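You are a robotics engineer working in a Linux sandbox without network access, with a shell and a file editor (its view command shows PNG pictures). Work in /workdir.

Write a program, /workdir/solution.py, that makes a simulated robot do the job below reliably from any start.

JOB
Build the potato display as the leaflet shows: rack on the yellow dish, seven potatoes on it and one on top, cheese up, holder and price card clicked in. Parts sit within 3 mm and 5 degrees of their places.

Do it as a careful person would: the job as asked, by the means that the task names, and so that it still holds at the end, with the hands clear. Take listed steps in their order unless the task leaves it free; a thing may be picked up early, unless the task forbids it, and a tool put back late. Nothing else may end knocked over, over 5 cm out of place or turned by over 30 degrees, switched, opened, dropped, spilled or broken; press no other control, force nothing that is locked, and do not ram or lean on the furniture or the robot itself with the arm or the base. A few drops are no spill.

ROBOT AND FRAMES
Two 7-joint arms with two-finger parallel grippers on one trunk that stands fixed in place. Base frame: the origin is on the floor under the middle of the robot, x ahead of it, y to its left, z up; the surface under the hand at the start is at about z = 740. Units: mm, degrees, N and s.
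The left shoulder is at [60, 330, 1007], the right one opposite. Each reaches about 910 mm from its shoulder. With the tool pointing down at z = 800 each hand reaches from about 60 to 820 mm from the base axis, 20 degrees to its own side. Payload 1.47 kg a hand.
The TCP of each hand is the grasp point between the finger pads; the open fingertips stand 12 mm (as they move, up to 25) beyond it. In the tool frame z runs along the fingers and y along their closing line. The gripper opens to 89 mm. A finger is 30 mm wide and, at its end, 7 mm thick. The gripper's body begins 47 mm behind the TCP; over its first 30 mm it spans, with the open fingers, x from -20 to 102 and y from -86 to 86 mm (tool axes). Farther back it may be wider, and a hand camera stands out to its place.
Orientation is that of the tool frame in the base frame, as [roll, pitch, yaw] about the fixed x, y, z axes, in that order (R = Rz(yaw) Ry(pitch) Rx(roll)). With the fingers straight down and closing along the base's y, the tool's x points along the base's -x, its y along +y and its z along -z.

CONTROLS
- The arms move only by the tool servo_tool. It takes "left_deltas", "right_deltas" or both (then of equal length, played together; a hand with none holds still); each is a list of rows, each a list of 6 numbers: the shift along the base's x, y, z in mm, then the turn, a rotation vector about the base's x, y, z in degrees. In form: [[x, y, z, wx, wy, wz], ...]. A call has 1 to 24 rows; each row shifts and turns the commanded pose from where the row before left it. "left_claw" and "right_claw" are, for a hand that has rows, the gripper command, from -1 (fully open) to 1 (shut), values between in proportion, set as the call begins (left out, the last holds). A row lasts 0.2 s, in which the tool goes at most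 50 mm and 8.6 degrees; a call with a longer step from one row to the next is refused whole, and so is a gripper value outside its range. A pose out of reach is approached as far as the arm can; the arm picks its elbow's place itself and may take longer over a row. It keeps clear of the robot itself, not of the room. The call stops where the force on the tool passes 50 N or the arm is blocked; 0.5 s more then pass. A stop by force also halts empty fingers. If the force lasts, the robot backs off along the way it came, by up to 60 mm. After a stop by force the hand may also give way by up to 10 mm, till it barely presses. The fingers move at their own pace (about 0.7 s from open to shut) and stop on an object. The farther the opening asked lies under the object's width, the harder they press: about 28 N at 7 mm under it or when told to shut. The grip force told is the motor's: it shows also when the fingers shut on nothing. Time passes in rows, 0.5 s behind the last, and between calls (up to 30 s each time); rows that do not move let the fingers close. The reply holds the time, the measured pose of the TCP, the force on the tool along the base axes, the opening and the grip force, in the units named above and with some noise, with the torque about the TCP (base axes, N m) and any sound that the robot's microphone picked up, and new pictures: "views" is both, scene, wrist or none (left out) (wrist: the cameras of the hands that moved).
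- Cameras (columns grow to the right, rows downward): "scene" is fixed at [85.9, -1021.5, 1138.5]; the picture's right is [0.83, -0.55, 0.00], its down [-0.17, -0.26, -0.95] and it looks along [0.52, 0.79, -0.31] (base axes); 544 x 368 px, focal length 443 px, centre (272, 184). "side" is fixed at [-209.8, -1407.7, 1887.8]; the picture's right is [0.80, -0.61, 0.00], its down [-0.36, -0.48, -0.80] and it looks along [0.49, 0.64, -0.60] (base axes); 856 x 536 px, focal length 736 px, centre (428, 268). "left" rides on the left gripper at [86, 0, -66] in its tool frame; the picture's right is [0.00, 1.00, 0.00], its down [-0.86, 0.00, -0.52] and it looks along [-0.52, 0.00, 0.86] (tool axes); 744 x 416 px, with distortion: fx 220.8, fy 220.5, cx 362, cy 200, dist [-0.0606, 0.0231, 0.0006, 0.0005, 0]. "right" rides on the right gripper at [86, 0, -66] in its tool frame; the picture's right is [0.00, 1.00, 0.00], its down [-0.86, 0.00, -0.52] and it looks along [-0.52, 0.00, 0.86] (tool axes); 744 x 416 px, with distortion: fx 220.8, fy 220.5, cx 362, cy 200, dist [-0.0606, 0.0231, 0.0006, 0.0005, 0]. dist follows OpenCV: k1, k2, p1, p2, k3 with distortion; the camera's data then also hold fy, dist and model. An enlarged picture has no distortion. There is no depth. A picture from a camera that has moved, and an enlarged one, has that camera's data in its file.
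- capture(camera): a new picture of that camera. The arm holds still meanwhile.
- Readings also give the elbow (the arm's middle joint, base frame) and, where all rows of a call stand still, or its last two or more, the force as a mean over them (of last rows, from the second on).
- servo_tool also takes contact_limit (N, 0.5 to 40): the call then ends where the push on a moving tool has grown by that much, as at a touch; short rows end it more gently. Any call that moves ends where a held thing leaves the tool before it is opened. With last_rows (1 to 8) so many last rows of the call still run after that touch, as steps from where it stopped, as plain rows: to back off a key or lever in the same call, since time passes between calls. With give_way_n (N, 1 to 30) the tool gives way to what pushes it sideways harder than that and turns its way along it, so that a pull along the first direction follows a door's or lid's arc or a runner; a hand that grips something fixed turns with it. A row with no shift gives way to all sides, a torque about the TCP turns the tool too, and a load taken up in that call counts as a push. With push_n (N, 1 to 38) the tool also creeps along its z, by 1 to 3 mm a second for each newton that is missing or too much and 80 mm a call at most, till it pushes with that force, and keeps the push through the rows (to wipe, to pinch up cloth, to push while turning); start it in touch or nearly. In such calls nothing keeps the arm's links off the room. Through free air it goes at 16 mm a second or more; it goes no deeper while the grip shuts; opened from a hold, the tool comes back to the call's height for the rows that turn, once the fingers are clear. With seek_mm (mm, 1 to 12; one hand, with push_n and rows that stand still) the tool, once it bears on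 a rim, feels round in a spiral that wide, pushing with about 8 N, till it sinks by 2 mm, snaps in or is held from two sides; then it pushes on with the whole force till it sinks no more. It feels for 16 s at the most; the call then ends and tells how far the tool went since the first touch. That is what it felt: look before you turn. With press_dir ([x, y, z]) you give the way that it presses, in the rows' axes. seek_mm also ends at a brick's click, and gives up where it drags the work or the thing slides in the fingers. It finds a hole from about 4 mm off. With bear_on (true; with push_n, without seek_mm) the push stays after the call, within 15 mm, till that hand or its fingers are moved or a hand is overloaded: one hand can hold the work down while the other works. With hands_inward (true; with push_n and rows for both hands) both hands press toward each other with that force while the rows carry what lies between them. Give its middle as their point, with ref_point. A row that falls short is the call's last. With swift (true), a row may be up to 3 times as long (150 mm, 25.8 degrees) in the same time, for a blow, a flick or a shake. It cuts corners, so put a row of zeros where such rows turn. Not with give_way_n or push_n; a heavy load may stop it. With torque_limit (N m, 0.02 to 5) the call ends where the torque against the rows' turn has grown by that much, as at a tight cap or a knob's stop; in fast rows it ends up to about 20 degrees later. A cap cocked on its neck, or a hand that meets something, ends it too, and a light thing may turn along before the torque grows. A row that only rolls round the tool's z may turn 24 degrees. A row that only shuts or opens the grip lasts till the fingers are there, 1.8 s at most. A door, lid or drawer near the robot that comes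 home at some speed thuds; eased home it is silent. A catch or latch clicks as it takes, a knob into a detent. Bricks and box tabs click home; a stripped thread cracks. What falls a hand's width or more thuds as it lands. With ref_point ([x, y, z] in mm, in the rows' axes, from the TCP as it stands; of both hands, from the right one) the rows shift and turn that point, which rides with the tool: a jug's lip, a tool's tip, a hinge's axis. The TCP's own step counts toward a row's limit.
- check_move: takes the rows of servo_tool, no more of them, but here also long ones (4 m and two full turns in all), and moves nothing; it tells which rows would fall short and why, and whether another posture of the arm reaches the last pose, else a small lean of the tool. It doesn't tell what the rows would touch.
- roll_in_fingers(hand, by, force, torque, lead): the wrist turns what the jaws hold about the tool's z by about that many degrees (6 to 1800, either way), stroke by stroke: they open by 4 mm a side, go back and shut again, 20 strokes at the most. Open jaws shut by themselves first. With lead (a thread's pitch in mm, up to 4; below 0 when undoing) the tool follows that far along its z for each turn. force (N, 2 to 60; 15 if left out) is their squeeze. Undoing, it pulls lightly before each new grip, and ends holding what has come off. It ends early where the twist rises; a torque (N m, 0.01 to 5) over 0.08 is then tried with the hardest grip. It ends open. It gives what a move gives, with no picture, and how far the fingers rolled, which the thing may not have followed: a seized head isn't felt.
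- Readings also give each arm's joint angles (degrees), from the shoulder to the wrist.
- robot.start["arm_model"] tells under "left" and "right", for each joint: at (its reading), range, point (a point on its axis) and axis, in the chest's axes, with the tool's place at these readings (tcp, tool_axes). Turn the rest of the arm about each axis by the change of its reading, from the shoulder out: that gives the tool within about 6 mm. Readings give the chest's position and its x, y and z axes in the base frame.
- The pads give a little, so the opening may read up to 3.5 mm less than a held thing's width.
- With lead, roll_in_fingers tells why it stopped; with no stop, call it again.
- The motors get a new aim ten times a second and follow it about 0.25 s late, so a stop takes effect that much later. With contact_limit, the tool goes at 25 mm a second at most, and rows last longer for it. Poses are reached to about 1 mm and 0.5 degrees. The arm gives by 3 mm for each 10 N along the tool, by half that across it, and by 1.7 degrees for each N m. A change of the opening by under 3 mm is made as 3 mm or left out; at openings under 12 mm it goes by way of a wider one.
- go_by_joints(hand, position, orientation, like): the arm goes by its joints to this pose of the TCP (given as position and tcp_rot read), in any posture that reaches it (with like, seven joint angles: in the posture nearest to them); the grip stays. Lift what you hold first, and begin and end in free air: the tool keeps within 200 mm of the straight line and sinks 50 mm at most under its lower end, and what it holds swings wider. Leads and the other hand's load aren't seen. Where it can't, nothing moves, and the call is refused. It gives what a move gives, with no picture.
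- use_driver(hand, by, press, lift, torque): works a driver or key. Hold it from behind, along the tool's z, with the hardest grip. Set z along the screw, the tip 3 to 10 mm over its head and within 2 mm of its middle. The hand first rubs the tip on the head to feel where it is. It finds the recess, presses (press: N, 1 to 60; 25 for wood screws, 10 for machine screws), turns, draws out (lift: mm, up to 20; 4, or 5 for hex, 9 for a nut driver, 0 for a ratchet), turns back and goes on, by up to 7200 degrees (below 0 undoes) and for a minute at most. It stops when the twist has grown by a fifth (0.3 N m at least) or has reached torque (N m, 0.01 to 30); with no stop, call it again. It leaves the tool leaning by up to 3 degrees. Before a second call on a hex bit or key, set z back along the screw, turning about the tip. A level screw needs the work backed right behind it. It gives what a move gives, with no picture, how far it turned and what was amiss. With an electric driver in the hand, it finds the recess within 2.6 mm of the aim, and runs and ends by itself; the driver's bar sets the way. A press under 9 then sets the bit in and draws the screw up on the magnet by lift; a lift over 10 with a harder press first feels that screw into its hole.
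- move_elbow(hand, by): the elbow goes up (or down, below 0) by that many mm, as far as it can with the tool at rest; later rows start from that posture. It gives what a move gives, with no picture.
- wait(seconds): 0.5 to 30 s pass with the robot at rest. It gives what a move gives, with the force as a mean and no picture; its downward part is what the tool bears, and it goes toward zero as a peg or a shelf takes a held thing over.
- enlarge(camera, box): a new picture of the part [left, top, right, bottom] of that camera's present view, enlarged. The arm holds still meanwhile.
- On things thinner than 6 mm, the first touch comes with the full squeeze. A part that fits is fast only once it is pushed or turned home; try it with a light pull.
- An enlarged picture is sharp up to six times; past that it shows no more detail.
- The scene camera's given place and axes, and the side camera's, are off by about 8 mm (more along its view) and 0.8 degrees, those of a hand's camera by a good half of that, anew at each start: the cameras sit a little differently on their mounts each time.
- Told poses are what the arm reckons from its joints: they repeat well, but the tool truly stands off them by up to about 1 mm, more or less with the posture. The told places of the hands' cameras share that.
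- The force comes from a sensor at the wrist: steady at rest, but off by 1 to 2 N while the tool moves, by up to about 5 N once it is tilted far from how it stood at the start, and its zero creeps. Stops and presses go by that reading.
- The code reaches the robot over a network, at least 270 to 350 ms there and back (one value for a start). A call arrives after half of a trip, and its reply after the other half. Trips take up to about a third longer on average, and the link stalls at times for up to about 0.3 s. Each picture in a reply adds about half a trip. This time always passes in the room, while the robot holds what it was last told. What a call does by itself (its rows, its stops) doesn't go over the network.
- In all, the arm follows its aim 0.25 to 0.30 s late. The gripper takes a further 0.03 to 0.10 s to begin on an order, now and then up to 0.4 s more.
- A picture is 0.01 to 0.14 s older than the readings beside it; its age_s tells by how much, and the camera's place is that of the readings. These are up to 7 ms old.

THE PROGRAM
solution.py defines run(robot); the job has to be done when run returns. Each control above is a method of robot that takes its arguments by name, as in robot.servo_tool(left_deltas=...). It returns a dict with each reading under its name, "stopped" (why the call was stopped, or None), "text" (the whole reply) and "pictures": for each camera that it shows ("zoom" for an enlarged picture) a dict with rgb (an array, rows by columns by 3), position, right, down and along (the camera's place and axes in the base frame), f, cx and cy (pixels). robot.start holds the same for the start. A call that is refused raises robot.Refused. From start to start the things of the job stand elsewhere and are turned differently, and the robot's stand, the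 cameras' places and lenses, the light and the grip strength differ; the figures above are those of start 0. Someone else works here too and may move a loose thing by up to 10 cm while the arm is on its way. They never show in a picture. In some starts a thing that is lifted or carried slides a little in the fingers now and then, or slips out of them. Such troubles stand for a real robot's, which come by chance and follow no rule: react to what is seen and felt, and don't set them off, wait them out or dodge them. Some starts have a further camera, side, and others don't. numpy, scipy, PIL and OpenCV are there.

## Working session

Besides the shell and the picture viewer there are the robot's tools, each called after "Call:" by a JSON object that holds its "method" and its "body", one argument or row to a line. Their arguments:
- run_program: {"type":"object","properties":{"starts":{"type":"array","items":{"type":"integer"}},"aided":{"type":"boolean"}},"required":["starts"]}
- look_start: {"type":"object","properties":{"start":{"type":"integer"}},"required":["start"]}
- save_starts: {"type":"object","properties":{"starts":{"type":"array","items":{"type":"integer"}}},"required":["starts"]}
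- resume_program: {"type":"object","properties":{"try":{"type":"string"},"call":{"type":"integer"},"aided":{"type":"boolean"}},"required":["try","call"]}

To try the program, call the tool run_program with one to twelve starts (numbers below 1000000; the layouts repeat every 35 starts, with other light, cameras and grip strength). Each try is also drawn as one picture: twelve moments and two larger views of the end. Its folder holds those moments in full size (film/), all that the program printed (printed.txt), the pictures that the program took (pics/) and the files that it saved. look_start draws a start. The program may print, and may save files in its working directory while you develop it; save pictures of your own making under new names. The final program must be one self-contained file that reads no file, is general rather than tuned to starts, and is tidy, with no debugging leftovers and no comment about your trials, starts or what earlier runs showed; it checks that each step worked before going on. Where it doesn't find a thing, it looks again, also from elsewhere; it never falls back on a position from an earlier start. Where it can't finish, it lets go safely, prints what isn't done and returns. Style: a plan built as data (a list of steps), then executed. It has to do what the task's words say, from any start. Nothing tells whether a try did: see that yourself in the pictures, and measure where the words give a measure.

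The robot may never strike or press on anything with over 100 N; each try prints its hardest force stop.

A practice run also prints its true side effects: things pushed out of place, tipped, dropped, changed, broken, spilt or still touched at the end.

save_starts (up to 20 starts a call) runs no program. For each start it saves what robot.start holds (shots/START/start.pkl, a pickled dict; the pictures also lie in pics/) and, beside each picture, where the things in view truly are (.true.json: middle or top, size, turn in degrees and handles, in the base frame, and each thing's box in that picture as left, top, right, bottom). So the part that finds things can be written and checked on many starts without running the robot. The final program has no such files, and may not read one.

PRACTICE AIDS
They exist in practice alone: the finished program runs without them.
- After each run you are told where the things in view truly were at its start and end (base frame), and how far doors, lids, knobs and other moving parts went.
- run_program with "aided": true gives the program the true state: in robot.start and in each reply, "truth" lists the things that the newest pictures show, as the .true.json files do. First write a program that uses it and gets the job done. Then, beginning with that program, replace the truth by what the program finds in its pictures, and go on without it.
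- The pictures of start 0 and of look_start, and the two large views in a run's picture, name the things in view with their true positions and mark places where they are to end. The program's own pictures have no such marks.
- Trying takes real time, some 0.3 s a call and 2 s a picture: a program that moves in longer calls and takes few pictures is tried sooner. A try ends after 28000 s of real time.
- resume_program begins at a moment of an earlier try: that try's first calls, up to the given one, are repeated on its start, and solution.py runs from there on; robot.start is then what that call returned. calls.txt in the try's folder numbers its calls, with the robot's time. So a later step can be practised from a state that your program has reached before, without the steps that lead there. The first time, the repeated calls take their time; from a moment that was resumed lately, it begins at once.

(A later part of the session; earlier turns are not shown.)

View /workdir/pics/a.png

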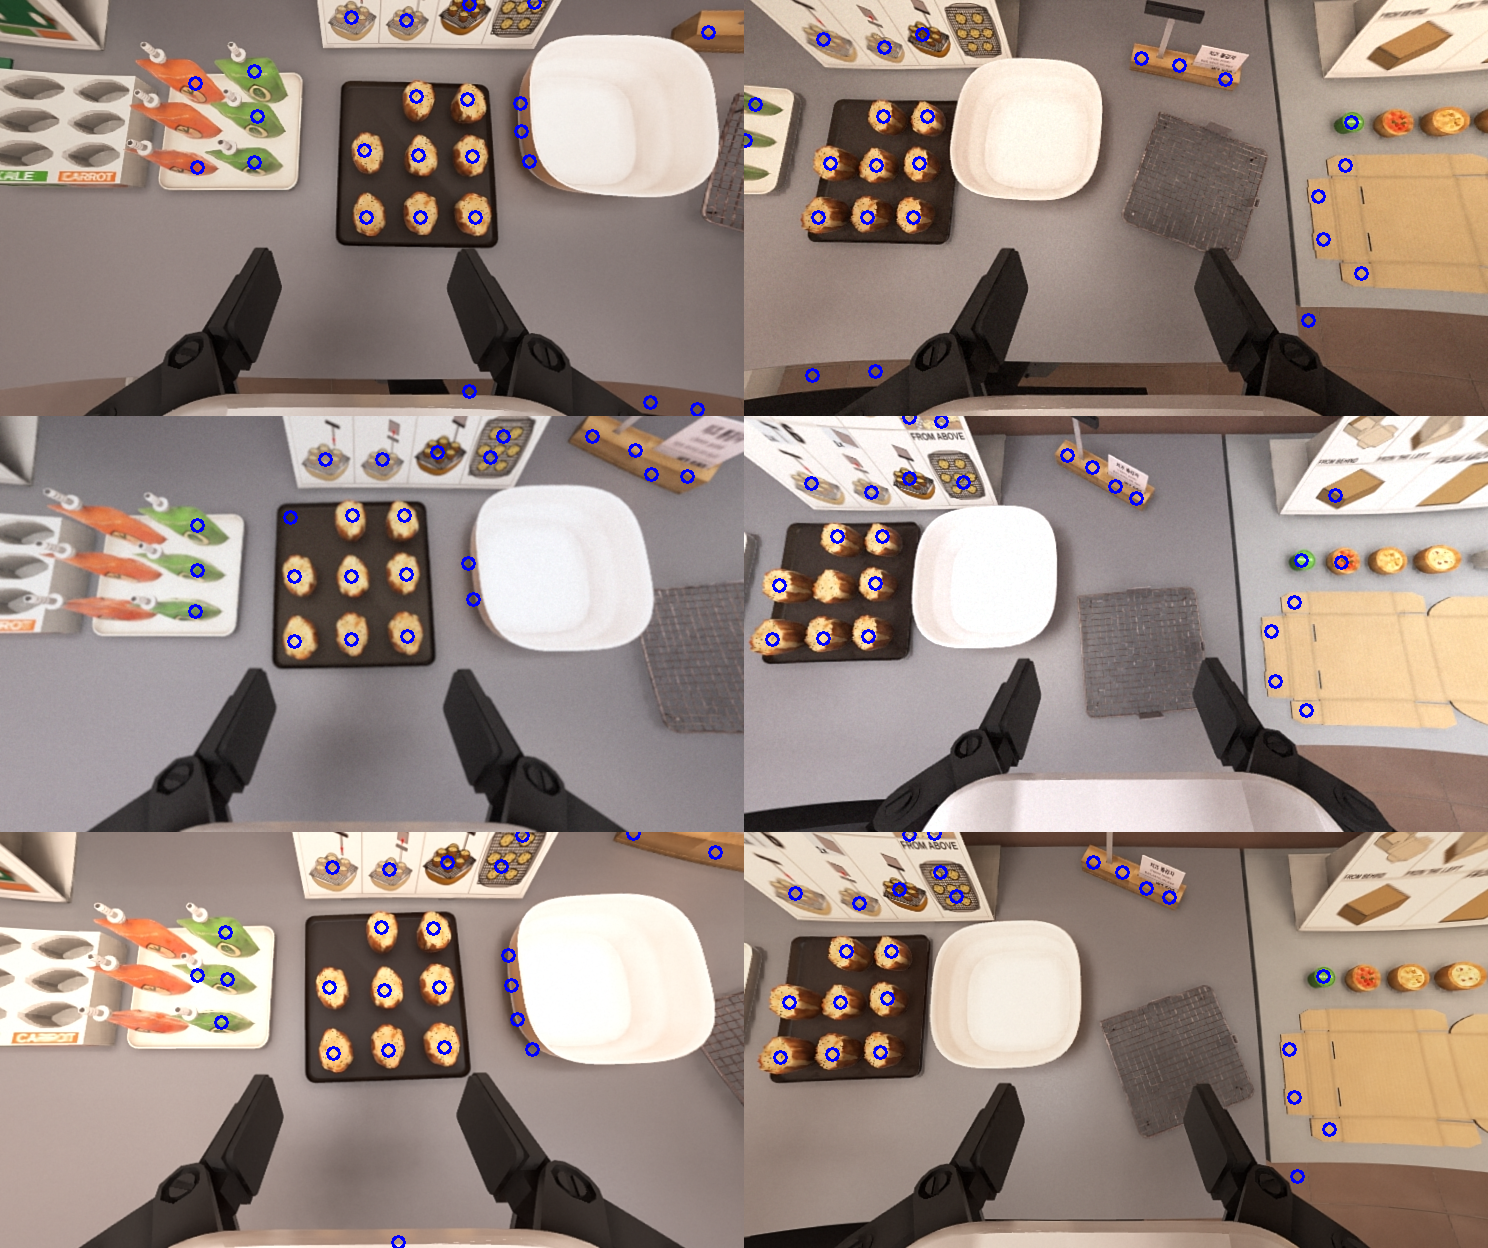

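```bash
cd /workdir/dev; ls -la; cat p0_head.py p1_geom.py p2_potato.py p3_calib.py
```

```text
total 1856
drwxr-xr-x 2 agent agent    4096 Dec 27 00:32 .
drwxr-xr-x 7 agent agent    4096 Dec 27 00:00 ..
-rw-r--r-- 1 agent agent    1428 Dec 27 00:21 align.py
-rw-r--r-- 1 agent agent    4018 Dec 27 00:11 base0.py
-rw-r--r-- 1 agent agent    3460 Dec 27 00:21 bundle.npz
-rw-r--r-- 1 agent agent    3235 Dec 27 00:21 bundle.py
-rw-r--r-- 1 agent agent    2384 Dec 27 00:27 dbg.py
-rw-r--r-- 1 agent agent    1184 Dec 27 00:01 e1.py
-rw-r--r-- 1 agent agent    1390 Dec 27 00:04 e2.py
-rw-r--r-- 1 agent agent    1160 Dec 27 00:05 e3.py
-rw-r--r-- 1 agent agent     857 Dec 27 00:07 e4.py
-rw-r--r-- 1 agent agent    2040 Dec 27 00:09 e5.py
-rw-r--r-- 1 agent agent    1753 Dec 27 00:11 e6.py
-rw-r--r-- 1 agent agent    3317 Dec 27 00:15 e7.py
-rw-r--r-- 1 agent agent    2910 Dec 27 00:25 e8.py
-rw-r--r-- 1 agent agent    1027 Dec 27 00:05 kin.py
-rw-r--r-- 1 agent agent    2600 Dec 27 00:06 leaf.py
-rw-r--r-- 1 agent agent     200 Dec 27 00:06 leafH0.npy
-rw-r--r-- 1 agent agent 1725769 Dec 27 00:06 leaf_rect.png
-rw-r--r-- 1 agent agent    2103 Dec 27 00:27 lib.py
-rw-r--r-- 1 agent agent    2336 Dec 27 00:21 model.npy
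-rw-r--r-- 1 agent agent    4332 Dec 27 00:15 motion0.py
-rw-r--r-- 1 agent agent    1458 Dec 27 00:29 p0_head.py
-rw-r--r-- 1 agent agent    4061 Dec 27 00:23 p1_geom.py
-rw-r--r-- 1 agent agent    4014 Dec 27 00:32 p2_potato.py
-rw-r--r-- 1 agent agent     635 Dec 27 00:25 p3_calib.py
-rw-r--r-- 1 agent agent    5175 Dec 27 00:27 p3_edges.py
-rw-r--r-- 1 agent agent    6153 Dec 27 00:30 p4_rack.py
-rw-r--r-- 1 agent agent    5450 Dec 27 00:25 p5_hand.py
-rw-r--r-- 1 agent agent    1130 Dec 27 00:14 reach.py
-rw-r--r-- 1 agent agent     950 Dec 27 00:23 specks.txt
-rw-r--r-- 1 agent agent    1265 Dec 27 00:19 spk.py
-rw-r--r-- 1 agent agent     675 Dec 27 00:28 t2.py
-rw-r--r-- 1 agent agent     945 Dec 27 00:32 t3.py
-rw-r--r-- 1 agent agent    2126 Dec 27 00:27 t_geo.py
-rw-r--r-- 1 agent agent     771 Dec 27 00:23 t_pot.py
-rw-r--r-- 1 agent agent    1059 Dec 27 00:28 t_rack.py
-rw-r--r-- 1 agent agent     989 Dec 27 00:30 t_rack2.py
-rw-r--r-- 1 agent agent    2150 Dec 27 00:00 util.py
import itertools

import cv2
import numpy as np
from numpy.linalg import inv, norm
from scipy.ndimage import gaussian_filter1d
from scipy.optimize import least_squares
from scipy.spatial import cKDTree
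from scipy.spatial.transform import Rotation

SPECKS = np.array([
    (-29.10, -10.43, 1.13), (-26.98, 4.61, -0.56), (-26.58, 1.42, -0.73), (-25.06, 10.02, -0.39),
    (-23.79, -14.21, -0.33), (-22.75, 10.89, -1.10), (-19.91, 16.21, 0.17), (-19.79, -10.53, -1.53),
    (-17.23, 1.25, -0.74), (-15.44, -18.29, -0.93), (-14.97, 5.33, -0.46), (-12.78, 13.59, -1.05),
    (-11.20, -21.28, 0.15), (-11.20, 17.04, 0.01), (-10.70, 3.22, -0.03), (-6.97, 11.25, -0.71),
    (-6.20, 7.87, 0.52), (-5.82, -12.51, -0.35), (-5.22, 12.42, -0.90), (-4.94, -7.53, 0.06),
    (-4.85, 10.79, -0.65), (-2.39, 18.46, -0.55), (-0.99, 16.00, -1.09), (-0.22, 13.31, -0.98),
    (3.14, -12.67, 0.07), (5.49, 18.26, -0.58), (6.74, -20.35, 0.75), (8.40, -6.05, 0.48),
    (10.96, 1.68, 0.94), (11.10, -1.01, 0.80), (11.66, -9.02, 0.01), (13.59, 11.51, -0.50),
    (15.22, -5.07, 0.64), (15.99, 2.47, 0.85), (18.25, 7.62, 0.10), (18.57, -6.66, 0.48),
    (20.98, -9.88, 1.74), (23.60, -6.00, 1.64), (27.82, 0.50, 1.50),
])

SHOULDERS = {'left': (60, 330, 1007), 'right': (60, -330, 1007)}
WRIST = (76, 247)
REACH = 625
OPEN = 88.7
TABLE_MIDDLE, TABLE_HALF = (600, -200), (420, 660)
DISH_HALF, RIM_Z = 135, 811
PITCH, RACK_Z = 235 / 19, 760
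SOCKET = np.array([0, 108, 24])
DEBUG = {}


# ---------------------------------------------------------------- geometry

def turn(axis, degrees):
    return Rotation.from_euler(axis, degrees, degrees=True).as_matrix()


def frame(axes=np.eye(3), origin=(0, 0, 0)):
    pose = np.eye(4)
    pose[:3, :3], pose[:3, 3] = axes, origin
    return pose


def level(x, y, z, yaw=0):
    """An upright pose."""
    return frame(turn('z', yaw), (x, y, z))


def twist(values):
    """The pose given by three shifts and a rotation vector."""
    return frame(Rotation.from_rotvec(values[3:], degrees=True).as_matrix(), values[:3])


def shifted(pose, x=0, y=0, z=0):
    """The pose moved along the base's axes."""
    return level(x, y, z) @ pose


def apply(pose, points):
    return np.asarray(points, float) @ pose[:3, :3].T + pose[:3, 3]


def wrap(angle, period=360):
    return (angle + period / 2) % period - period / 2


def yaw_of(pose):
    return np.degrees(np.arctan2(pose[1, 0] - pose[0, 1], pose[0, 0] + pose[1, 1]))


def tilt_of(pose):
    return np.degrees(np.arccos(np.clip(pose[2, 2], -1, 1)))


def upright(pose, z=None):
    return level(pose[0, 3], pose[1, 3], pose[2, 3] if z is None else z, yaw_of(pose))


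def apart(a, b):
    """Level distance between two poses."""
    return norm(a[:2, 3] - b[:2, 3])


def angle_between(a, b):
    return np.degrees(Rotation.from_matrix(a[:3, :3].T @ b[:3, :3]).magnitude())


def line(start, end, count):
    return np.linspace(start, end, count)


class View:
    """A picture and the place of its camera."""

    def __init__(self, picture, mount=np.eye(4)):
        self.rgb = np.asarray(picture['rgb'])[..., :3].astype(np.float32)
        axes = np.array([picture['right'], picture['down'], picture['along']], float).T
        self.told = frame(Rotation.from_matrix(axes).as_matrix(), picture['position'])
        self.pose = self.told @ mount
        self.focal = np.array([picture['f'], picture.get('fy') or picture['f']], float)
        self.centre = np.array([picture['cx'], picture['cy']], float) - 0.5
        self.lens = np.zeros(5) if picture.get('dist') is None else np.array(picture['dist'], float)

    def project(self, points, camera=None):
        local = apply(inv(self.pose if camera is None else camera), points)
        depth = np.maximum(local[..., 2], 1e-3)
        x, y = np.clip(local[..., 0] / depth, -9, 9), np.clip(local[..., 1] / depth, -9, 9)
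        k1, k2, p1, p2, k3 = self.lens
        r2 = x * x + y * y
        gain = 1 + r2 * (k1 + r2 * (k2 + r2 * k3))
        bent = [x * gain + 2 * p1 * x * y + p2 * (r2 + 2 * x * x), y * gain + p1 * (r2 + 2 * y * y) + 2 * p2 * x * y]
        return np.stack(bent, -1) * self.focal + self.centre

    def rays(self, pixels):
        plain = ((np.asarray(pixels, float) - self.centre) / self.focal).reshape(-1, 1, 2)
        plain = cv2.undistortPointsIter(plain, np.eye(3), self.lens, None, None, (3, 30, 1e-8))
        return np.c_[plain.reshape(-1, 2), np.ones(len(plain))] @ self.pose[:3, :3].T

    def on_plane(self, pixels, plane):
        """Where the pixels lie on the x-y plane of a pose, in that pose's axes."""
        eye, rays = apply(inv(plane), self.pose[:3, 3]), self.rays(pixels) @ plane[:3, :3]
        return eye[:2] - rays[:, :2] * eye[2] / rays[:, 2:]

    def scale(self, point):
        """Pixels to the millimetre at a point."""
        return self.focal[0] / max(apply(inv(self.pose), point)[2], 20)

    def sample(self, image, points):
        """The image's values at a 2-D array of points; NaN outside the picture."""
        pixels = np.clip(self.project(points), -9, 9999).astype(np.float32)
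        return cv2.remap(image.astype(np.float32), pixels, None, cv2.INTER_LINEAR, borderValue=(np.nan,) * 4)

    def plan(self, image, plane, half, step):
        """The image redrawn on a plane: rows along its x, columns along its y."""
        x, y = (np.arange(-h, h + step / 2, step) for h in half)
        grid = np.stack([*np.meshgrid(x, y, indexing='ij'), np.zeros((len(x), len(y)))], -1)
        return self.sample(image, apply(plane, grid))


# ---------------------------------------------------------------- seeing potatoes

def find_specks(view, scale):
    """Pixel positions of the dark green specks on cheese."""
    image = cv2.GaussianBlur(view.rgb, (0, 0), max(0.6, 0.16 * scale)) + 4
    size = max(int(4.5 * scale) | 1, 5)
    disc = cv2.getStructuringElement(cv2.MORPH_ELLIPSE, (size, size))
    red, green = (cv2.morphologyEx(image[..., k], cv2.MORPH_CLOSE, disc) for k in (0, 1))
    blue = cv2.blur(image[..., 2], (size, size))
    dark = 1 - image[..., 0] / red
    mask = (dark > 0.24) & (image[..., 1] / image[..., 0] > 0.9 * green / red) & (blue < 0.72 * red) & (red > 45)
    count, labels, stats, _ = cv2.connectedComponentsWithStats(mask.astype(np.uint8))
    label, weight = labels[mask], dark[mask] - 0.15
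    total = np.bincount(label, weight, count) + 1e-9
    centres = np.c_[np.bincount(label, weight * columns, count), np.bincount(label, weight * rows, count)]
    area = stats[:, cv2.CC_STAT_AREA] / scale ** 2
    return (centres / total[:, None])[(area > 0.25) & (area < 20) & (total > 1e-6)]


def vote_shift(view, pixels, guess, radius):
    """The shift in the guess's plane that puts most of the pattern on specks, and its votes."""
    shifts = (view.on_plane(pixels, guess)[:, None] - SPECKS[:, :2]).reshape(-1, 2)
    bins = 2 * int(radius) + 1
    votes = np.histogram2d(*shifts.T, bins=bins, range=[(-bins / 2, bins / 2)] * 2)[0]
    votes = cv2.GaussianBlur(votes, (0, 0), 0.8, borderType=cv2.BORDER_CONSTANT)
    x, y = np.unravel_index(votes.argmax(), votes.shape)
    return votes.max(), guess @ level(x - bins // 2, y - bins // 2, 0)


def match_specks(view, pixels, pose, scale):
    """Refines a potato's pose; returns it with the pattern's points and the pixels matched to them."""
    tree = cKDTree(pixels)
    for gate in (2.5, 1.8, 1.2, 0.8, 0.5, 0.4):
        distance, nearest = tree.query(view.project(apply(pose, SPECKS)))
        points, seen = SPECKS[distance < gate * scale], pixels[nearest[distance < gate * scale]]
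        if len(points) < 8:
            break

        def misfit(change):
            error = (view.project(apply(pose @ twist(change), points)) - seen).ravel() / scale
            return np.r_[error, change * 0.02]

        pose = pose @ twist(least_squares(misfit, np.zeros(6), loss='cauchy', f_scale=gate / 3, max_nfev=8).x)
    return pose, points, seen


def see_potato(view, guesses, radius):
    """The pose of the potato near one of the guesses (or None), and the matches that it rests on."""
    scale = view.scale(guesses[0][:3, 3])
    pixels = find_specks(view, scale)
    if len(pixels) >= 14:
        ranked = sorted((vote_shift(view, pixels, guess, radius) for guess in guesses), key=lambda v: -v[0])
        best = None
        for _, start in ranked[:8]:
            found = match_specks(view, pixels, start, scale)
            if best is None or len(found[1]) > len(best[1]):
                best = found
            if len(best[1]) >= 26:
                break
        if len(best[1]) >= 17:
            return best
    return None, None, None


def any_way_round(point):
    return [level(*point, yaw) for yaw in range(0, 360, 4)]


def leaning(pose):
    """Guesses for a potato that may have turned a little in the fingers."""
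    return [pose @ twist([0, 0, 0, roll, pitch, yaw])
            for pitch in (0, -6, 6, -12, 12, -18, 18) for yaw in (0, -5, 5, -10, 10) for roll in (0, -8, 8)]


def spot_potatoes(view, height):
    """Rough places of yellow blobs of a potato's size whose tops lie at that height."""
    red, green, blue = np.moveaxis(view.rgb, -1, 0)
    yellow = np.clip((np.minimum(red, 1.3 * green) - blue) / (red + 60), 0, 0.3)
    radius = np.hypot(*stencil_axes(56, 4))
    score = stand_out(table_map(view, yellow, height, 4), radius < 22, (radius > 42) & (radius < 56))
    return [np.array([*table_point(row, column, 4), height]) for value, row, column in peaks(score, 24, 13) if value > 0.07]


def solve_mount(sightings, potato):
    """The camera's offset on its mount and the potato's pose that agree with all sightings, and the misfit left."""
    def misfit(change):
        mount, pose = twist(change[:6]), potato @ twist(change[6:])
        errors = [(view.project(apply(pose, points), view.told @ mount) - seen) / view.scale(potato[:3, 3])
                  for view, points, seen in sightings]
        return np.r_[np.concatenate(errors).ravel(), change[:3] * 0.05, change[3:6] * 0.5]

    fit = least_squares(misfit, np.zeros(12))
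    return twist(fit.x[:6]), potato @ twist(fit.x[6:]), np.sqrt(np.mean(fit.fun ** 2))
```

```bash
cd /workdir/dev; cat p3_edges.py p4_rack.py
```

```text
# ---------------------------------------------------------------- fitting outlines to pictures

def outline(segments, spacing):
    """Points along straight segments, each with the direction of its segment."""
    rows = []
    for start, end in np.array(segments, float):
        count = max(1, round(norm(end - start) / spacing))
        rows += [[*(start + (end - start) * (k + 0.5) / count), *(end - start) / norm(end - start)] for k in range(count)]
    return np.array(rows)


def loop(corners):
    return list(zip(corners, np.roll(corners, -1, 0)))


def wire_response(profiles):
    """High where a profile crosses something thin, be it lighter or darker than its ground."""
    ground = np.median(profiles, 1, keepdims=True)
    return gaussian_filter1d(norm(profiles - ground, axis=-1), 2.5, axis=1)


def edge_response(profiles):
    """High where a profile's colour changes."""
    return norm(gaussian_filter1d(profiles, 1.5, axis=1, order=1), axis=-1) * 4


def rim_response(profiles):
    """High where a profile leaves something white."""
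    return -gaussian_filter1d(profiles[..., 2], 1.5, axis=1, order=1) * 4


def trace(view, pose, model, response, reach):
    """Looks across each point of a model for its line; returns those that are found, with pixel and normal."""
    points, along = apply(pose, model[:, :3]), model[:, 3:6] @ pose[:3, :3].T
    across = np.cross(points - view.pose[:3, 3], along)
    across /= norm(across, axis=1, keepdims=True)
    step = max(0.25, reach / 16)
    offsets = np.arange(-16, 17) * step
    strip = points[:, None] + offsets[:, None] * across[:, None]
    profiles = np.mean([view.sample(view.rgb, strip + slide * along[:, None]) for slide in (-2, -1, 0, 1, 2)], 0)
    inside = np.isfinite(profiles).all((1, 2))
    strength = response(np.nan_to_num(profiles))
    best = (strength * np.exp(-0.5 * (offsets / reach) ** 2))[:, 1:-1].argmax(1) + 1
    before, peak, after = (strength[np.arange(len(best)), best + k] for k in (-1, 0, 1))
    offset = offsets[best] + step * np.clip((before - after) / np.minimum(2 * (before + after - 2 * peak), -1e-6), -1, 1)
    found = inside & (peak > 5) & (np.abs(offset) < 1.1 * reach)
    pixels = view.project(points + offset[:, None] * across)
    tangent = view.project(points + offset[:, None] * across + along) - pixels
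    normal = tangent[:, ::-1] * (1, -1) / (norm(tangent, axis=1, keepdims=True) + 1e-9)
    size = np.abs(((view.project(points + across) - view.project(points)) * normal).sum(1)) + 1e-9
    return model[found, :3], pixels[found], (normal / size[:, None])[found], inside.sum()


def fit_outline(looks, pose, response, reaches, free=(0, 1, 5), hold=0.05):
    """Fits a pose to looks, each a view and the model seen in it; returns it with the share of the model that agrees."""
    free, share = list(free), 0
    for reach in reaches:
        traces = [(view, *trace(view, pose, model, response, reach)) for view, model in looks]

        def moved(change):
            values = np.zeros(6)
            values[free] = change
            return pose @ twist(values)

        def misfit(change):
            trial = moved(change)
            return np.concatenate([((view.project(apply(trial, points)) - pixels) * normal).sum(1)
                                   for view, points, pixels, normal, _ in traces] + [change * hold])

        fit = least_squares(misfit, np.zeros(len(free)), loss='cauchy', f_scale=reach / 4, max_nfev=12)
        pose = moved(fit.x)
        share = (np.abs(fit.fun[:-len(free)]) < 0.7).sum() / max(20, sum(t[-1] for t in traces))
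    return pose, share


def peaks(score, count, gap):
    """The highest cells of a map, no two closer than the gap."""
    score, found = np.nan_to_num(score, nan=-np.inf), []
    rows, columns = np.indices(score.shape)
    for _ in range(count):
        row, column = np.unravel_index(score.argmax(), score.shape)
        found.append((score[row, column], row, column))
        score[np.hypot(rows - row, columns - column) < gap] = -np.inf
    return found


def stand_out(image, inner, outer):
    """How far an image's mean under one stencil exceeds its mean under another, for each place."""
    known = np.isfinite(image).astype(np.float32)
    means = []
    for stencil in (inner, outer):
        stencil = stencil.astype(np.float32) / stencil.sum()
        total, cover = (cv2.filter2D(layer, -1, stencil, borderType=cv2.BORDER_CONSTANT)
                        for layer in (np.nan_to_num(image), known))
        means.append(np.where(cover > 0.5, total / np.maximum(cover, 0.5), np.nan))
    return means[0] - means[1]


def stencil_axes(radius, step, yaw=0):
    x, y = np.mgrid[-(radius // step):radius // step + 1, -(radius // step):radius // step + 1] * step
    cos, sin = np.cos(np.radians(yaw)), np.sin(np.radians(yaw))
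    return x * cos + y * sin, y * cos - x * sin


def table_map(view, image, height, step):
    """An image redrawn on a level plane over the work table."""
    return view.plan(image, level(*TABLE_MIDDLE, height), TABLE_HALF, step)


def table_point(row, column, step):
    return np.array(TABLE_MIDDLE) - TABLE_HALF + step * np.array([row, column])


# ---------------------------------------------------------------- seeing the dish and the rack

def dish_model():
    angle = np.radians(np.arange(0, 360, 3.0))
    radius = DISH_HALF / (np.abs(np.cos(angle)) ** 3.2 + np.abs(np.sin(angle)) ** 3.2) ** (1 / 3.2)
    return outline(loop(np.c_[radius * np.cos(angle), radius * np.sin(angle), 0 * angle]), 50)


def rack_model():
    """The middle of each piece of wire between two crossings, the frame's straight parts included."""
    wires, cells = (np.arange(20) - 9.5) * PITCH, (np.arange(19) - 9) * PITCH
    pieces = [(a, b) for a in wires for b in cells if abs(a) + abs(b) < 17.4 * PITCH]
    return np.array([(a, b, 0.8 * (abs(a) < 110), 0, 1, 0) for a, b in pieces]
                    + [(b, a, -0.8 * (abs(a) < 110), 1, 0, 0) for a, b in pieces])


DISH, RACK = dish_model(), rack_model()


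def spot_dish(view):
    """Rough places of large white things in a wide picture, likeliest first."""
    radius = np.hypot(*stencil_axes(200, 8))
    score = stand_out(table_map(view, view.rgb[..., 2], RIM_Z, 8), radius < 125, (radius > 160) & (radius < 200))
    return [table_point(row, column, 8) for value, row, column in peaks(score, 3, 20) if value > 20]


def see_dish(view, point):
    """The pose of the dish's rim near a point, turned the way that faces the robot, or None."""
    blue = cv2.GaussianBlur(view.rgb[..., 2], (0, 0), 1.5 * view.scale((*point, RIM_Z)))
    guesses = [level(point[0] + x, point[1] + y, RIM_Z, yaw)
               for x in range(-24, 25, 8) for y in range(-24, 25, 8) for yaw in range(-135, -45, 10)]
    inside, outside = (view.sample(blue, np.array([apply(guess, DISH[:, :3] * part) for guess in guesses]))
                       for part in (0.97, 1.03))
    pose = guesses[np.nansum(np.clip(inside - outside, -40, 40), 1).argmax()]
    pose, share = fit_outline([(view, DISH)], pose, rim_response, (10, 5, 2, 2), free=(0, 1, 2, 5))
    return level(*pose[:3, 3], wrap(yaw_of(pose), 90) - 90) if share > 0.6 and abs(pose[2, 3] - RIM_Z) < 6 else None


def wiriness(view, point):
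    """High on thin grey things; nothing on or beside black and coloured things."""
    scale = view.scale(point)
    image = cv2.GaussianBlur(view.rgb, (0, 0), max(0.6, 0.45 * scale))
    ground = cv2.medianBlur(np.clip(image, 0, 255).astype(np.uint8), max(5, int(7 * scale) | 1)).astype(np.float32)
    detail = cv2.GaussianBlur(norm(image - ground, axis=-1), (0, 0), max(0.5, 0.5 * scale))
    plain = (ground.max(-1) > 45) & (ground.min(-1) > 0.55 * ground.max(-1))
    return np.tanh(detail / (6 + 0.06 * ground.mean(-1))) * cv2.erode(plain.astype(np.uint8), np.ones((5, 5)))


def spot_rack(view):
    """Rough poses of wiry squares on the table, likeliest first."""
    wires = table_map(view, wiriness(view, (*TABLE_MIDDLE, RACK_Z)), RACK_Z, 2)
    grey = cv2.blur(table_map(view, view.rgb.mean(-1), RACK_Z, 2), (5, 5))
    wires = cv2.blur(wires * ~(grey > 1.25 * np.nanmedian(grey)), (3, 3))[::3, ::3]
    scores = []
    for yaw in range(0, 90, 6):
        side = np.abs(stencil_axes(204, 6, yaw)).max(0)
        scores.append(np.nan_to_num(stand_out(wires, side < 118, (side > 126) & (side < 146)), nan=-1))
    return [level(*table_point(row, column, 6), RACK_Z, 6 * np.argmax(scores, 0)[row, column])
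            for value, row, column in peaks(np.max(scores, 0), 3, 25) if value > 0.05]


def grid_contrast(view, wires, poses, model):
    """For each pose and piece of wire, how much more wiry the picture is on it than beside it."""
    gaps = model[:, :3] + PITCH / 2 * model[:, [4, 3, 5]] * np.sign(model[:, :3])
    on, off = (view.sample(wires, np.array([apply(pose, points) for pose in poses])) for points in (model[:, :3], gaps))
    return on - off


def nearby(pose, **ranges):
    """Poses round one, in steps along or about its own axes x, y, z, roll, pitch and yaw."""
    steps = [np.arange(-span, span + 1e-6, step) for span, step in
             (ranges.get(axis, (0, 1)) for axis in ('x', 'y', 'z', 'roll', 'pitch', 'yaw'))]
    return [pose @ twist(values) for values in itertools.product(*steps)]


def see_rack(view, guesses, free=range(6), count_cells=True):
    """The pose of the rack near one of the guesses, or None."""
    wires = wiriness(view, guesses[0][:3, 3])
    pose = guesses[np.nansum(grid_contrast(view, wires, guesses, RACK[::3]), 1).argmax()]
    pose = fit_outline([(view, RACK)], pose, wire_response, (4, 3), free)[0]
    if count_cells:
        poses = [pose @ level(x * PITCH, y * PITCH, 0) for x in (0, -1, 1) for y in (0, -1, 1)]
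        contrast = grid_contrast(view, wires, poses, RACK)
        usual = np.nansum(contrast[0]) / max(1, np.isfinite(contrast[0]).sum())
        pose = poses[np.nansum(contrast - 0.5 * usual, 1).argmax()]
    pose, share = fit_outline([(view, RACK)], pose, wire_response, (3, 2), free)
    return pose if share > 0.4 else None


def rack_way_round(view, pose):
    """Of the rack's four quarter turns the one that has the socket and the sharp corner where they are seen."""
    wires = wiriness(view, pose[:3, 3])
    grey = cv2.GaussianBlur(view.rgb.mean(-1), (0, 0), 0.7)
    corner = np.r_[line((-117.5, -117.5, 0), (-117.5, -112, 0), 5), line((-117.5, -117.5, 0), (-112, -117.5, 0), 5)]
    mouth = SOCKET + line((-4, 0, -2), (4, 0, -2), 5)
    lips = np.r_[mouth + (0, 4.3, 2), mouth + (0, -4.3, 2)]
    darkest, lightest = cv2.erode(grey, np.ones((3, 3))), cv2.dilate(grey, np.ones((3, 3)))
    turns = [pose @ level(0, 0, 0, yaw) for yaw in (0, 90, 180, 270)]

    def mean(image, points):
        values = view.sample(image, np.array([apply(turned, points) for turned in turns]))
        return np.nan_to_num(values, nan=float(np.median(image))).mean(1)

    cues = np.array([mean(wires, corner), 1.5 * (1 - mean(darkest, mouth) / mean(lightest, lips))])
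    score = cues.sum(0)
    DEBUG['cues'] = cues
    return turns[score.argmax()] if score.max() - np.sort(score)[-2] > 0.25 else None


def see_lying_rack(view, guess):
    pose = see_rack(view, nearby(guess, x=(18, 2), y=(18, 2), yaw=(6, 1.5)), free=(0, 1, 5))
    return None if pose is None else rack_way_round(view, pose)
```

```bash
cd /workdir/dev; cat p5_hand.py dbg.py lib.py e8.py; ls ../runs
```

```text
# ---------------------------------------------------------------- the hands

def tool(point, facing, tilt=0):
    """A tool pose: its camera's side faces that way, and its fingers lean that way from straight down."""
    return frame(turn('z', facing) @ turn('y', -tilt) @ np.diag([1.0, -1.0, -1.0]), point)


def facing_of(pose):
    return np.degrees(np.arctan2(pose[0, 1], -pose[1, 1]))


class Hand:
    """One arm with its gripper and camera."""

    def __init__(self, robot, name):
        self.robot, self.name, self.reply = robot, name, robot.start
        self.aim = self.pose
        model = robot.start['arm_model'][name]
        self.wrist_sense = np.sign(np.dot(model['axis'][6], model['tool_axes'][2]))
        self.shoulder = np.array(SHOULDERS[name], float)
        self.lens = View(robot.start['pictures'][name])
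        self.camera = inv(self.pose) @ self.lens.told
        self.mount = np.eye(4)

    def read(self, key):
        return self.reply[self.name + '_' + key]

    @property
    def pose(self):
        return frame(Rotation.from_euler('xyz', self.read('tcp_rot'), degrees=True).as_matrix(), self.read('position'))

    @property
    def width(self):
        return self.read('width')

    def bearing(self, pose):
        x, y = pose[:2, 3] - self.shoulder[:2]
        return np.degrees(np.arctan2(y, x))

    def stretch(self, pose):
        """How far the wrist joint is from the shoulder at a tool pose."""
        offset = apply(inv(pose), self.shoulder) + (0, 0, WRIST[1])
        return np.hypot(offset[2], norm(offset[:2]) - WRIST[0])

    def reaches(self, *poses):
        return all(self.stretch(pose) <= REACH for pose in poses)

    def send(self, rows, width=None, **options):
        if width is not None:
            options[self.name + '_claw'] = float(np.clip(1 - 2 * width / OPEN, -1, 1))
        self.reply = self.robot.servo_tool(**{self.name + '_deltas': np.array(rows, float).tolist()}, **options)
        if self.reply['stopped']:
            self.aim = self.pose
        return not self.reply['stopped']

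    def rows(self, goal, step, spin):
        """Rows from the present aim straight to the goal, turning the way that the wrist's range allows."""
        start = self.aim
        swing = wrap(facing_of(goal) - facing_of(start))
        wrist = self.wrist_sense * self.read('joint angles')[6] + wrap(self.bearing(goal) - self.bearing(start))
        if abs(wrist - swing) > 165 and abs(swing) > 20:
            swing = min(swing, swing - np.sign(swing) * 360, key=lambda s: abs(wrist - s))
        lean = Rotation.from_matrix(turn('z', -swing) @ goal[:3, :3] @ start[:3, :3].T).as_rotvec(degrees=True)
        shift = goal[:3, 3] - start[:3, 3]
        count = int(np.ceil(max(1, norm(shift) / step, (abs(swing) + norm(lean)) / spin)))
        turns = [Rotation.from_euler('z', swing * part, degrees=True) * Rotation.from_rotvec(lean * part, degrees=True)
                 for part in np.linspace(0, 1, count + 1)]
        return [[*(shift / count), *(b * a.inv()).as_rotvec(degrees=True)] for a, b in zip(turns, turns[1:])]

    def move(self, goal, step=40, spin=8, **options):
        """Goes straight to a pose; False where the arm was stopped or fell short."""
        for _ in range(2):
            rows = self.rows(goal, step, spin)
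            if not all(self.send(rows[k:k + 24], **options) for k in range(0, len(rows), 24)):
                return False
            self.aim = goal
            if norm(self.pose[:3, 3] - goal[:3, 3]) < 4 and angle_between(self.pose, goal) < 3:
                return True
            self.pause()
            self.aim = self.pose
        return False

    def settle(self, goal):
        """Goes to a pose close by and takes out what the arm is off."""
        for _ in range(3):
            if not self.move(goal, step=8, spin=2):
                return False
            self.pause()
            if norm(self.pose[:3, 3] - goal[:3, 3]) < 0.4 and angle_between(self.pose, goal) < 0.25:
                break
            self.aim = self.pose
        return True

    def pause(self):
        self.send([[0] * 6])

    def grip(self, width):
        self.send([[0] * 6] * 2, width=width)

    def eye_at(self, point, facing, tilt):
        """The tool pose that puts the camera at a point."""
        pose = tool((0, 0, 0), facing, tilt)
        return shifted(pose, *(np.array(point) - (pose @ self.camera)[:3, 3]))

    def eye_on(self, point, distance, facing, tilt):
        """The tool pose from which the camera looks at a point."""
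        along = (tool((0, 0, 0), facing, tilt) @ self.camera)[:3, 2]
        return self.eye_at(np.array(point) - distance * along, facing, tilt)

    def picture(self):
        return View(self.robot.capture(camera=self.name)['pictures'][self.name], self.mount)

    def close_up(self, point, half):
        """An enlarged picture of what lies within that many millimetres of a point."""
        camera = self.pose @ self.camera @ self.mount
        corners = np.array(point) + half * np.r_[np.eye(3)[:2], -np.eye(3)[:2]] @ camera[:3, :3].T
        pixels = self.lens.project(corners, camera)
        size = np.array(self.lens.rgb.shape[1::-1])
        low = np.clip(pixels.min(0), 0, size - 60)
        high = np.clip(pixels.max(0), low + 60, size)
        box = [int(value) for value in (*low, *high)]
        return View(self.robot.enlarge(camera=self.name, box=box)['pictures']['zoom'], self.mount)


# ======== debugging hooks
import json as _json
from PIL import Image as _Image
np.set_printoptions(suppress=True, linewidth=200, precision=1)
TAG = ['x']
_count = [0]
TRUTH = {}


class Spy:
    def __init__(self, robot):
        self.__dict__['r'] = robot
        self.__dict__['hands'] = {}

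    def __getattr__(self, k):
        v = getattr(self.r, k)
        if not callable(v) or k == 'Refused':
            return v

        def call(**kw):
            out = v(**kw)
            if out.get('truth'):
                TRUTH['last'] = out['truth']
            for name, p in (out.get('pictures') or {}).items():
                cam = kw.get('camera', name)
                _count[0] += 1
                f = '%03d_%s_%s%s' % (_count[0], TAG[0], cam[0], 'z' if name == 'zoom' else 'w')
                _Image.fromarray(p['rgb']).save(f + '.png', compress_level=1)
                d = {a: (b.tolist() if hasattr(b, 'tolist') else b) for a, b in p.items() if a != 'rgb'}
                d['truth'] = out.get('truth')
                for n, h in self.hands.items():
                    d['h_' + n] = dict(tcp=h.read('position'), rot=h.read('tcp_rot'), width=h.width, mount=h.mount.tolist())
                d['cam'] = cam
                _json.dump(d, open(f + '.json', 'w'))
            if k == 'servo_tool':
                notes = [l for l in out['text'].split('\n') if 'joints allow' not in l and not l.startswith(('left_', 'right_', 'chest', 'clock'))]
                if notes:
                    n = 'left' if 'left_deltas' in kw else 'right'
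                    print('  [%s %.0f %s]' % (TAG[0], out['clock'], n[0]), out[n + '_position'], out[n + '_contact_force'], out[n + '_width'], np.round(out[n + '_joint angles']).astype(int).tolist(), ' | '.join(notes)[:150])
            return out
        return call


def true(name, near=None):
    T = [t for t in TRUTH.get('last', []) if t['name'] == name]
    if near is not None:
        T.sort(key=lambda t: np.hypot(*(np.array(t['centre'][:2]) - near[:2])))
    return T[0] if T else None


def brief(t):
    return None if t is None else (t['centre'], t['yaw'], t['tilt'])


def show(P):
    return 'None' if P is None else '(%.1f %.1f %.1f yaw %.1f tilt %.1f)' % (*P[:3, 3], yaw_of(P), tilt_of(P))


def mount6(M):
    return np.round(np.r_[M[:3, 3], Rotation.from_matrix(M[:3, :3]).as_rotvec(degrees=True)], 2).tolist()
import glob as _g, os as _o
for _f in sorted(_g.glob(_o.path.dirname(_o.path.abspath(__file__))+'/p[0-9]*_*.py')): exec(compile(open(_f).read(),_f,'exec'))
from util import load, sheet, truth
from PIL import Image
import time, json, glob, os
np.set_printoptions(suppress=True,linewidth=170,precision=2)
def tr(p,name,near=None):
    T=[t for t in (p.get('truth') or []) if t['name']==name]
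    if near is not None: T.sort(key=lambda t:np.hypot(*(np.array(t['centre'][:2])-near[:2])))
    return T[0] if T else None
def tcp_of(p): return frame(Rotation.from_euler('xyz',p['rot'],degrees=True).as_matrix(),p['tcp'])
def draw(view,pts,im=None,col=(0,255,0),k=1):
    if im is None: im=cv2.resize(view.rgb.astype('u1'),None,fx=k,fy=k,interpolation=cv2.INTER_CUBIC)
    for u,v in (view.project(np.reshape(pts,(-1,3)))+0.5)*k-0.5:
        if -5<u<5000 and -5<v<5000: cv2.circle(im,(int(u*16),int(v*16)),14,col,-1,cv2.LINE_AA,4)
    return im
def lv(f):
    p=load(f); return p,View(p,np.array(p['h_'+p['cam']]['mount']) if 'cam' in p else np.eye(4))
def show(P): return 'None' if P is None else '(%.1f %.1f %.1f yaw %.1f tilt %.1f)' % (*P[:3, 3], yaw_of(P), tilt_of(P))
def brief(t): return None if t is None else (t['centre'], t['yaw'], t['tilt'])
def pics(run,n): return sorted(glob.glob(f'../runs/{run}/*{n}*.json'))
_M={}
def mount9(s):
    """rough mount for run 009 from potato pictures and the truth"""
    if s not in _M:
        S=[]
        for f in pics(f'009_start{s}','pot?_[ad]'):
            p=load(f); v=View(p); T=tcp_of(p); t=tr(p,'cheese potato',T[:3,3])
            if t is None or np.hypot(*(np.array(t['centre'][:2])-T[:2,3]))>8: continue
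            c=np.array(t['centre'])+[0,0,21]; P,pts,seen=see_potato(v,any_way_round(c),30)
            if P is not None: S.append((v,apply(level(*c,t['yaw'])@level(0.6,1.4,0),pts),seen))
        r=least_squares(lambda x:np.r_[np.concatenate([(v.project(X,v.told@twist(x))-u).ravel()/4 for v,X,u in S]),x[3:]*8],np.zeros(6))
        _M[s]=twist(r.x)
    return _M[s]
def l9(s,n):
    p=load(f'../runs/009_start{s}/{n}'); return p,View(p,mount9(s))


def calibrate(h, point):
    a = h.bearing(level(*point)) * 0.5
    S = []
    for facing, tilt, dist, side in [(-80, 0, 150, 0), (0, 31, 190, 90), (0, 31, 280, 0), (0, 31, 190, -90), (80, 0, 150, 0), (0, 0, 150, 0)]:
        G = h.eye_on(point, dist, a + facing, tilt) @ level(0, side, 0)
        ok = h.move(G, width=OPEN)
        h.pause()
        v = h.close_up(point, 50)
        P, pts, seen = see_potato(v, any_way_round(point), 30)
        print(h.name, ok, round(h.stretch(G)), np.round(h.read('joint angles')).astype(int).tolist(), 'err %.1f' % norm(h.pose[:3, 3] - G[:3, 3]), show(P), None if P is None else len(pts))
        if P is not None:
            S.append((v, pts, seen)); pot = P
    M, pot, rms = solve_mount(S, pot)
    print('mount', mount6(M), show(pot), 'rms %.2f' % rms, brief(true('cheese potato', point)))
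    h.mount = M


def run(robot):
    robot = Spy(robot)
    L, R = Hand(robot, 'left'), Hand(robot, 'right')
    robot.hands.update(left=L, right=R)
    T = robot.start['truth']; g = lambda n: [t for t in T if t['name'] == n]
    pot = min(g('cheese potato'), key=lambda t: np.hypot(t['centre'][0] - 60, t['centre'][1] + 330))
    point = np.array(pot['centre']) + [0, 0, 21]
    R.move(R.eye_at((500, -380, 1180), 0, 38))
    TAG[0] = 'survey'; R.picture()
    print([(t['name'], t['centre'], t['size'], t['yaw']) for t in TRUTH['last'] if t['name'] in ('leaflet',)])
    L.move(L.eye_at((500, 170, 1130), 0, 38))
    TAG[0] = 'lookout'; L.picture()
    print([(t['name'], t['centre'], t['size'], t['yaw']) for t in TRUTH['last'] if t['name'] in ('leaflet',)])
    far = max(g('cheese potato'), key=lambda t: np.hypot(t['centre'][0] - 450, t['centre'][1] - 170))
    L.close_up(np.array(far['centre']) + [0, 0, 21], 55)
    TAG[0] = 'calL'; calibrate(L, point)
    L.move(shifted(L.aim, z=100)); L.move(tool((380, 400, 1050), 0, 20))
    R.move(tool((*point[:2], 1000), 0, 0))
    TAG[0] = 'calR'; calibrate(R, point)
    R.move(shifted(R.aim, z=100))
    d = np.array(g('square yellow dish')[0]['centre']); d[2] = 811
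    TAG[0] = 'dish'
    for off in ((-20, 0, 0), (-90, -90, -40)):
        R.move(R.eye_at(d + off + [0, 0, 280], 0, 31)); R.pause(); R.close_up(d, 160)
    k = np.array(g('potato rack')[0]['centre']); k[2] = 760
    TAG[0] = 'rack'
    for off in ((-20, 0, 0), (-20, 110, -70)):
        R.move(R.eye_at(k + off + [0, 0, 300], 0, 31)); R.pause(); R.close_up(k, 175)
    b = (np.array(g('card holder')[0]['centre']) + g('cheese potato price card')[0]['centre']) / 2; b[2] = 790
    TAG[0] = 'block'
    a = R.bearing(level(*b))
    R.move(R.eye_on(b, 330, a, 75)); R.pause(); R.picture(); R.close_up(b, 130)
    print(np.round(R.read('joint angles')).astype(int).tolist(), R.pose[:3, 3])
    R.move(R.eye_at(b + [-230, 90, 300], a - 10, 45)); R.pause(); R.close_up(b, 130)
    print(np.round(R.read('joint angles')).astype(int).tolist(), R.pose[:3, 3])
002_start10
003_start0
004_start0
005_start0
006_start0
007_start0
008_start0
009_start1
009_start10
009_start11
009_start12
009_start2
009_start3
009_start4
009_start5
009_start6
009_start7
009_start8
009_start9
010_start15
010_start2
010_start7
```

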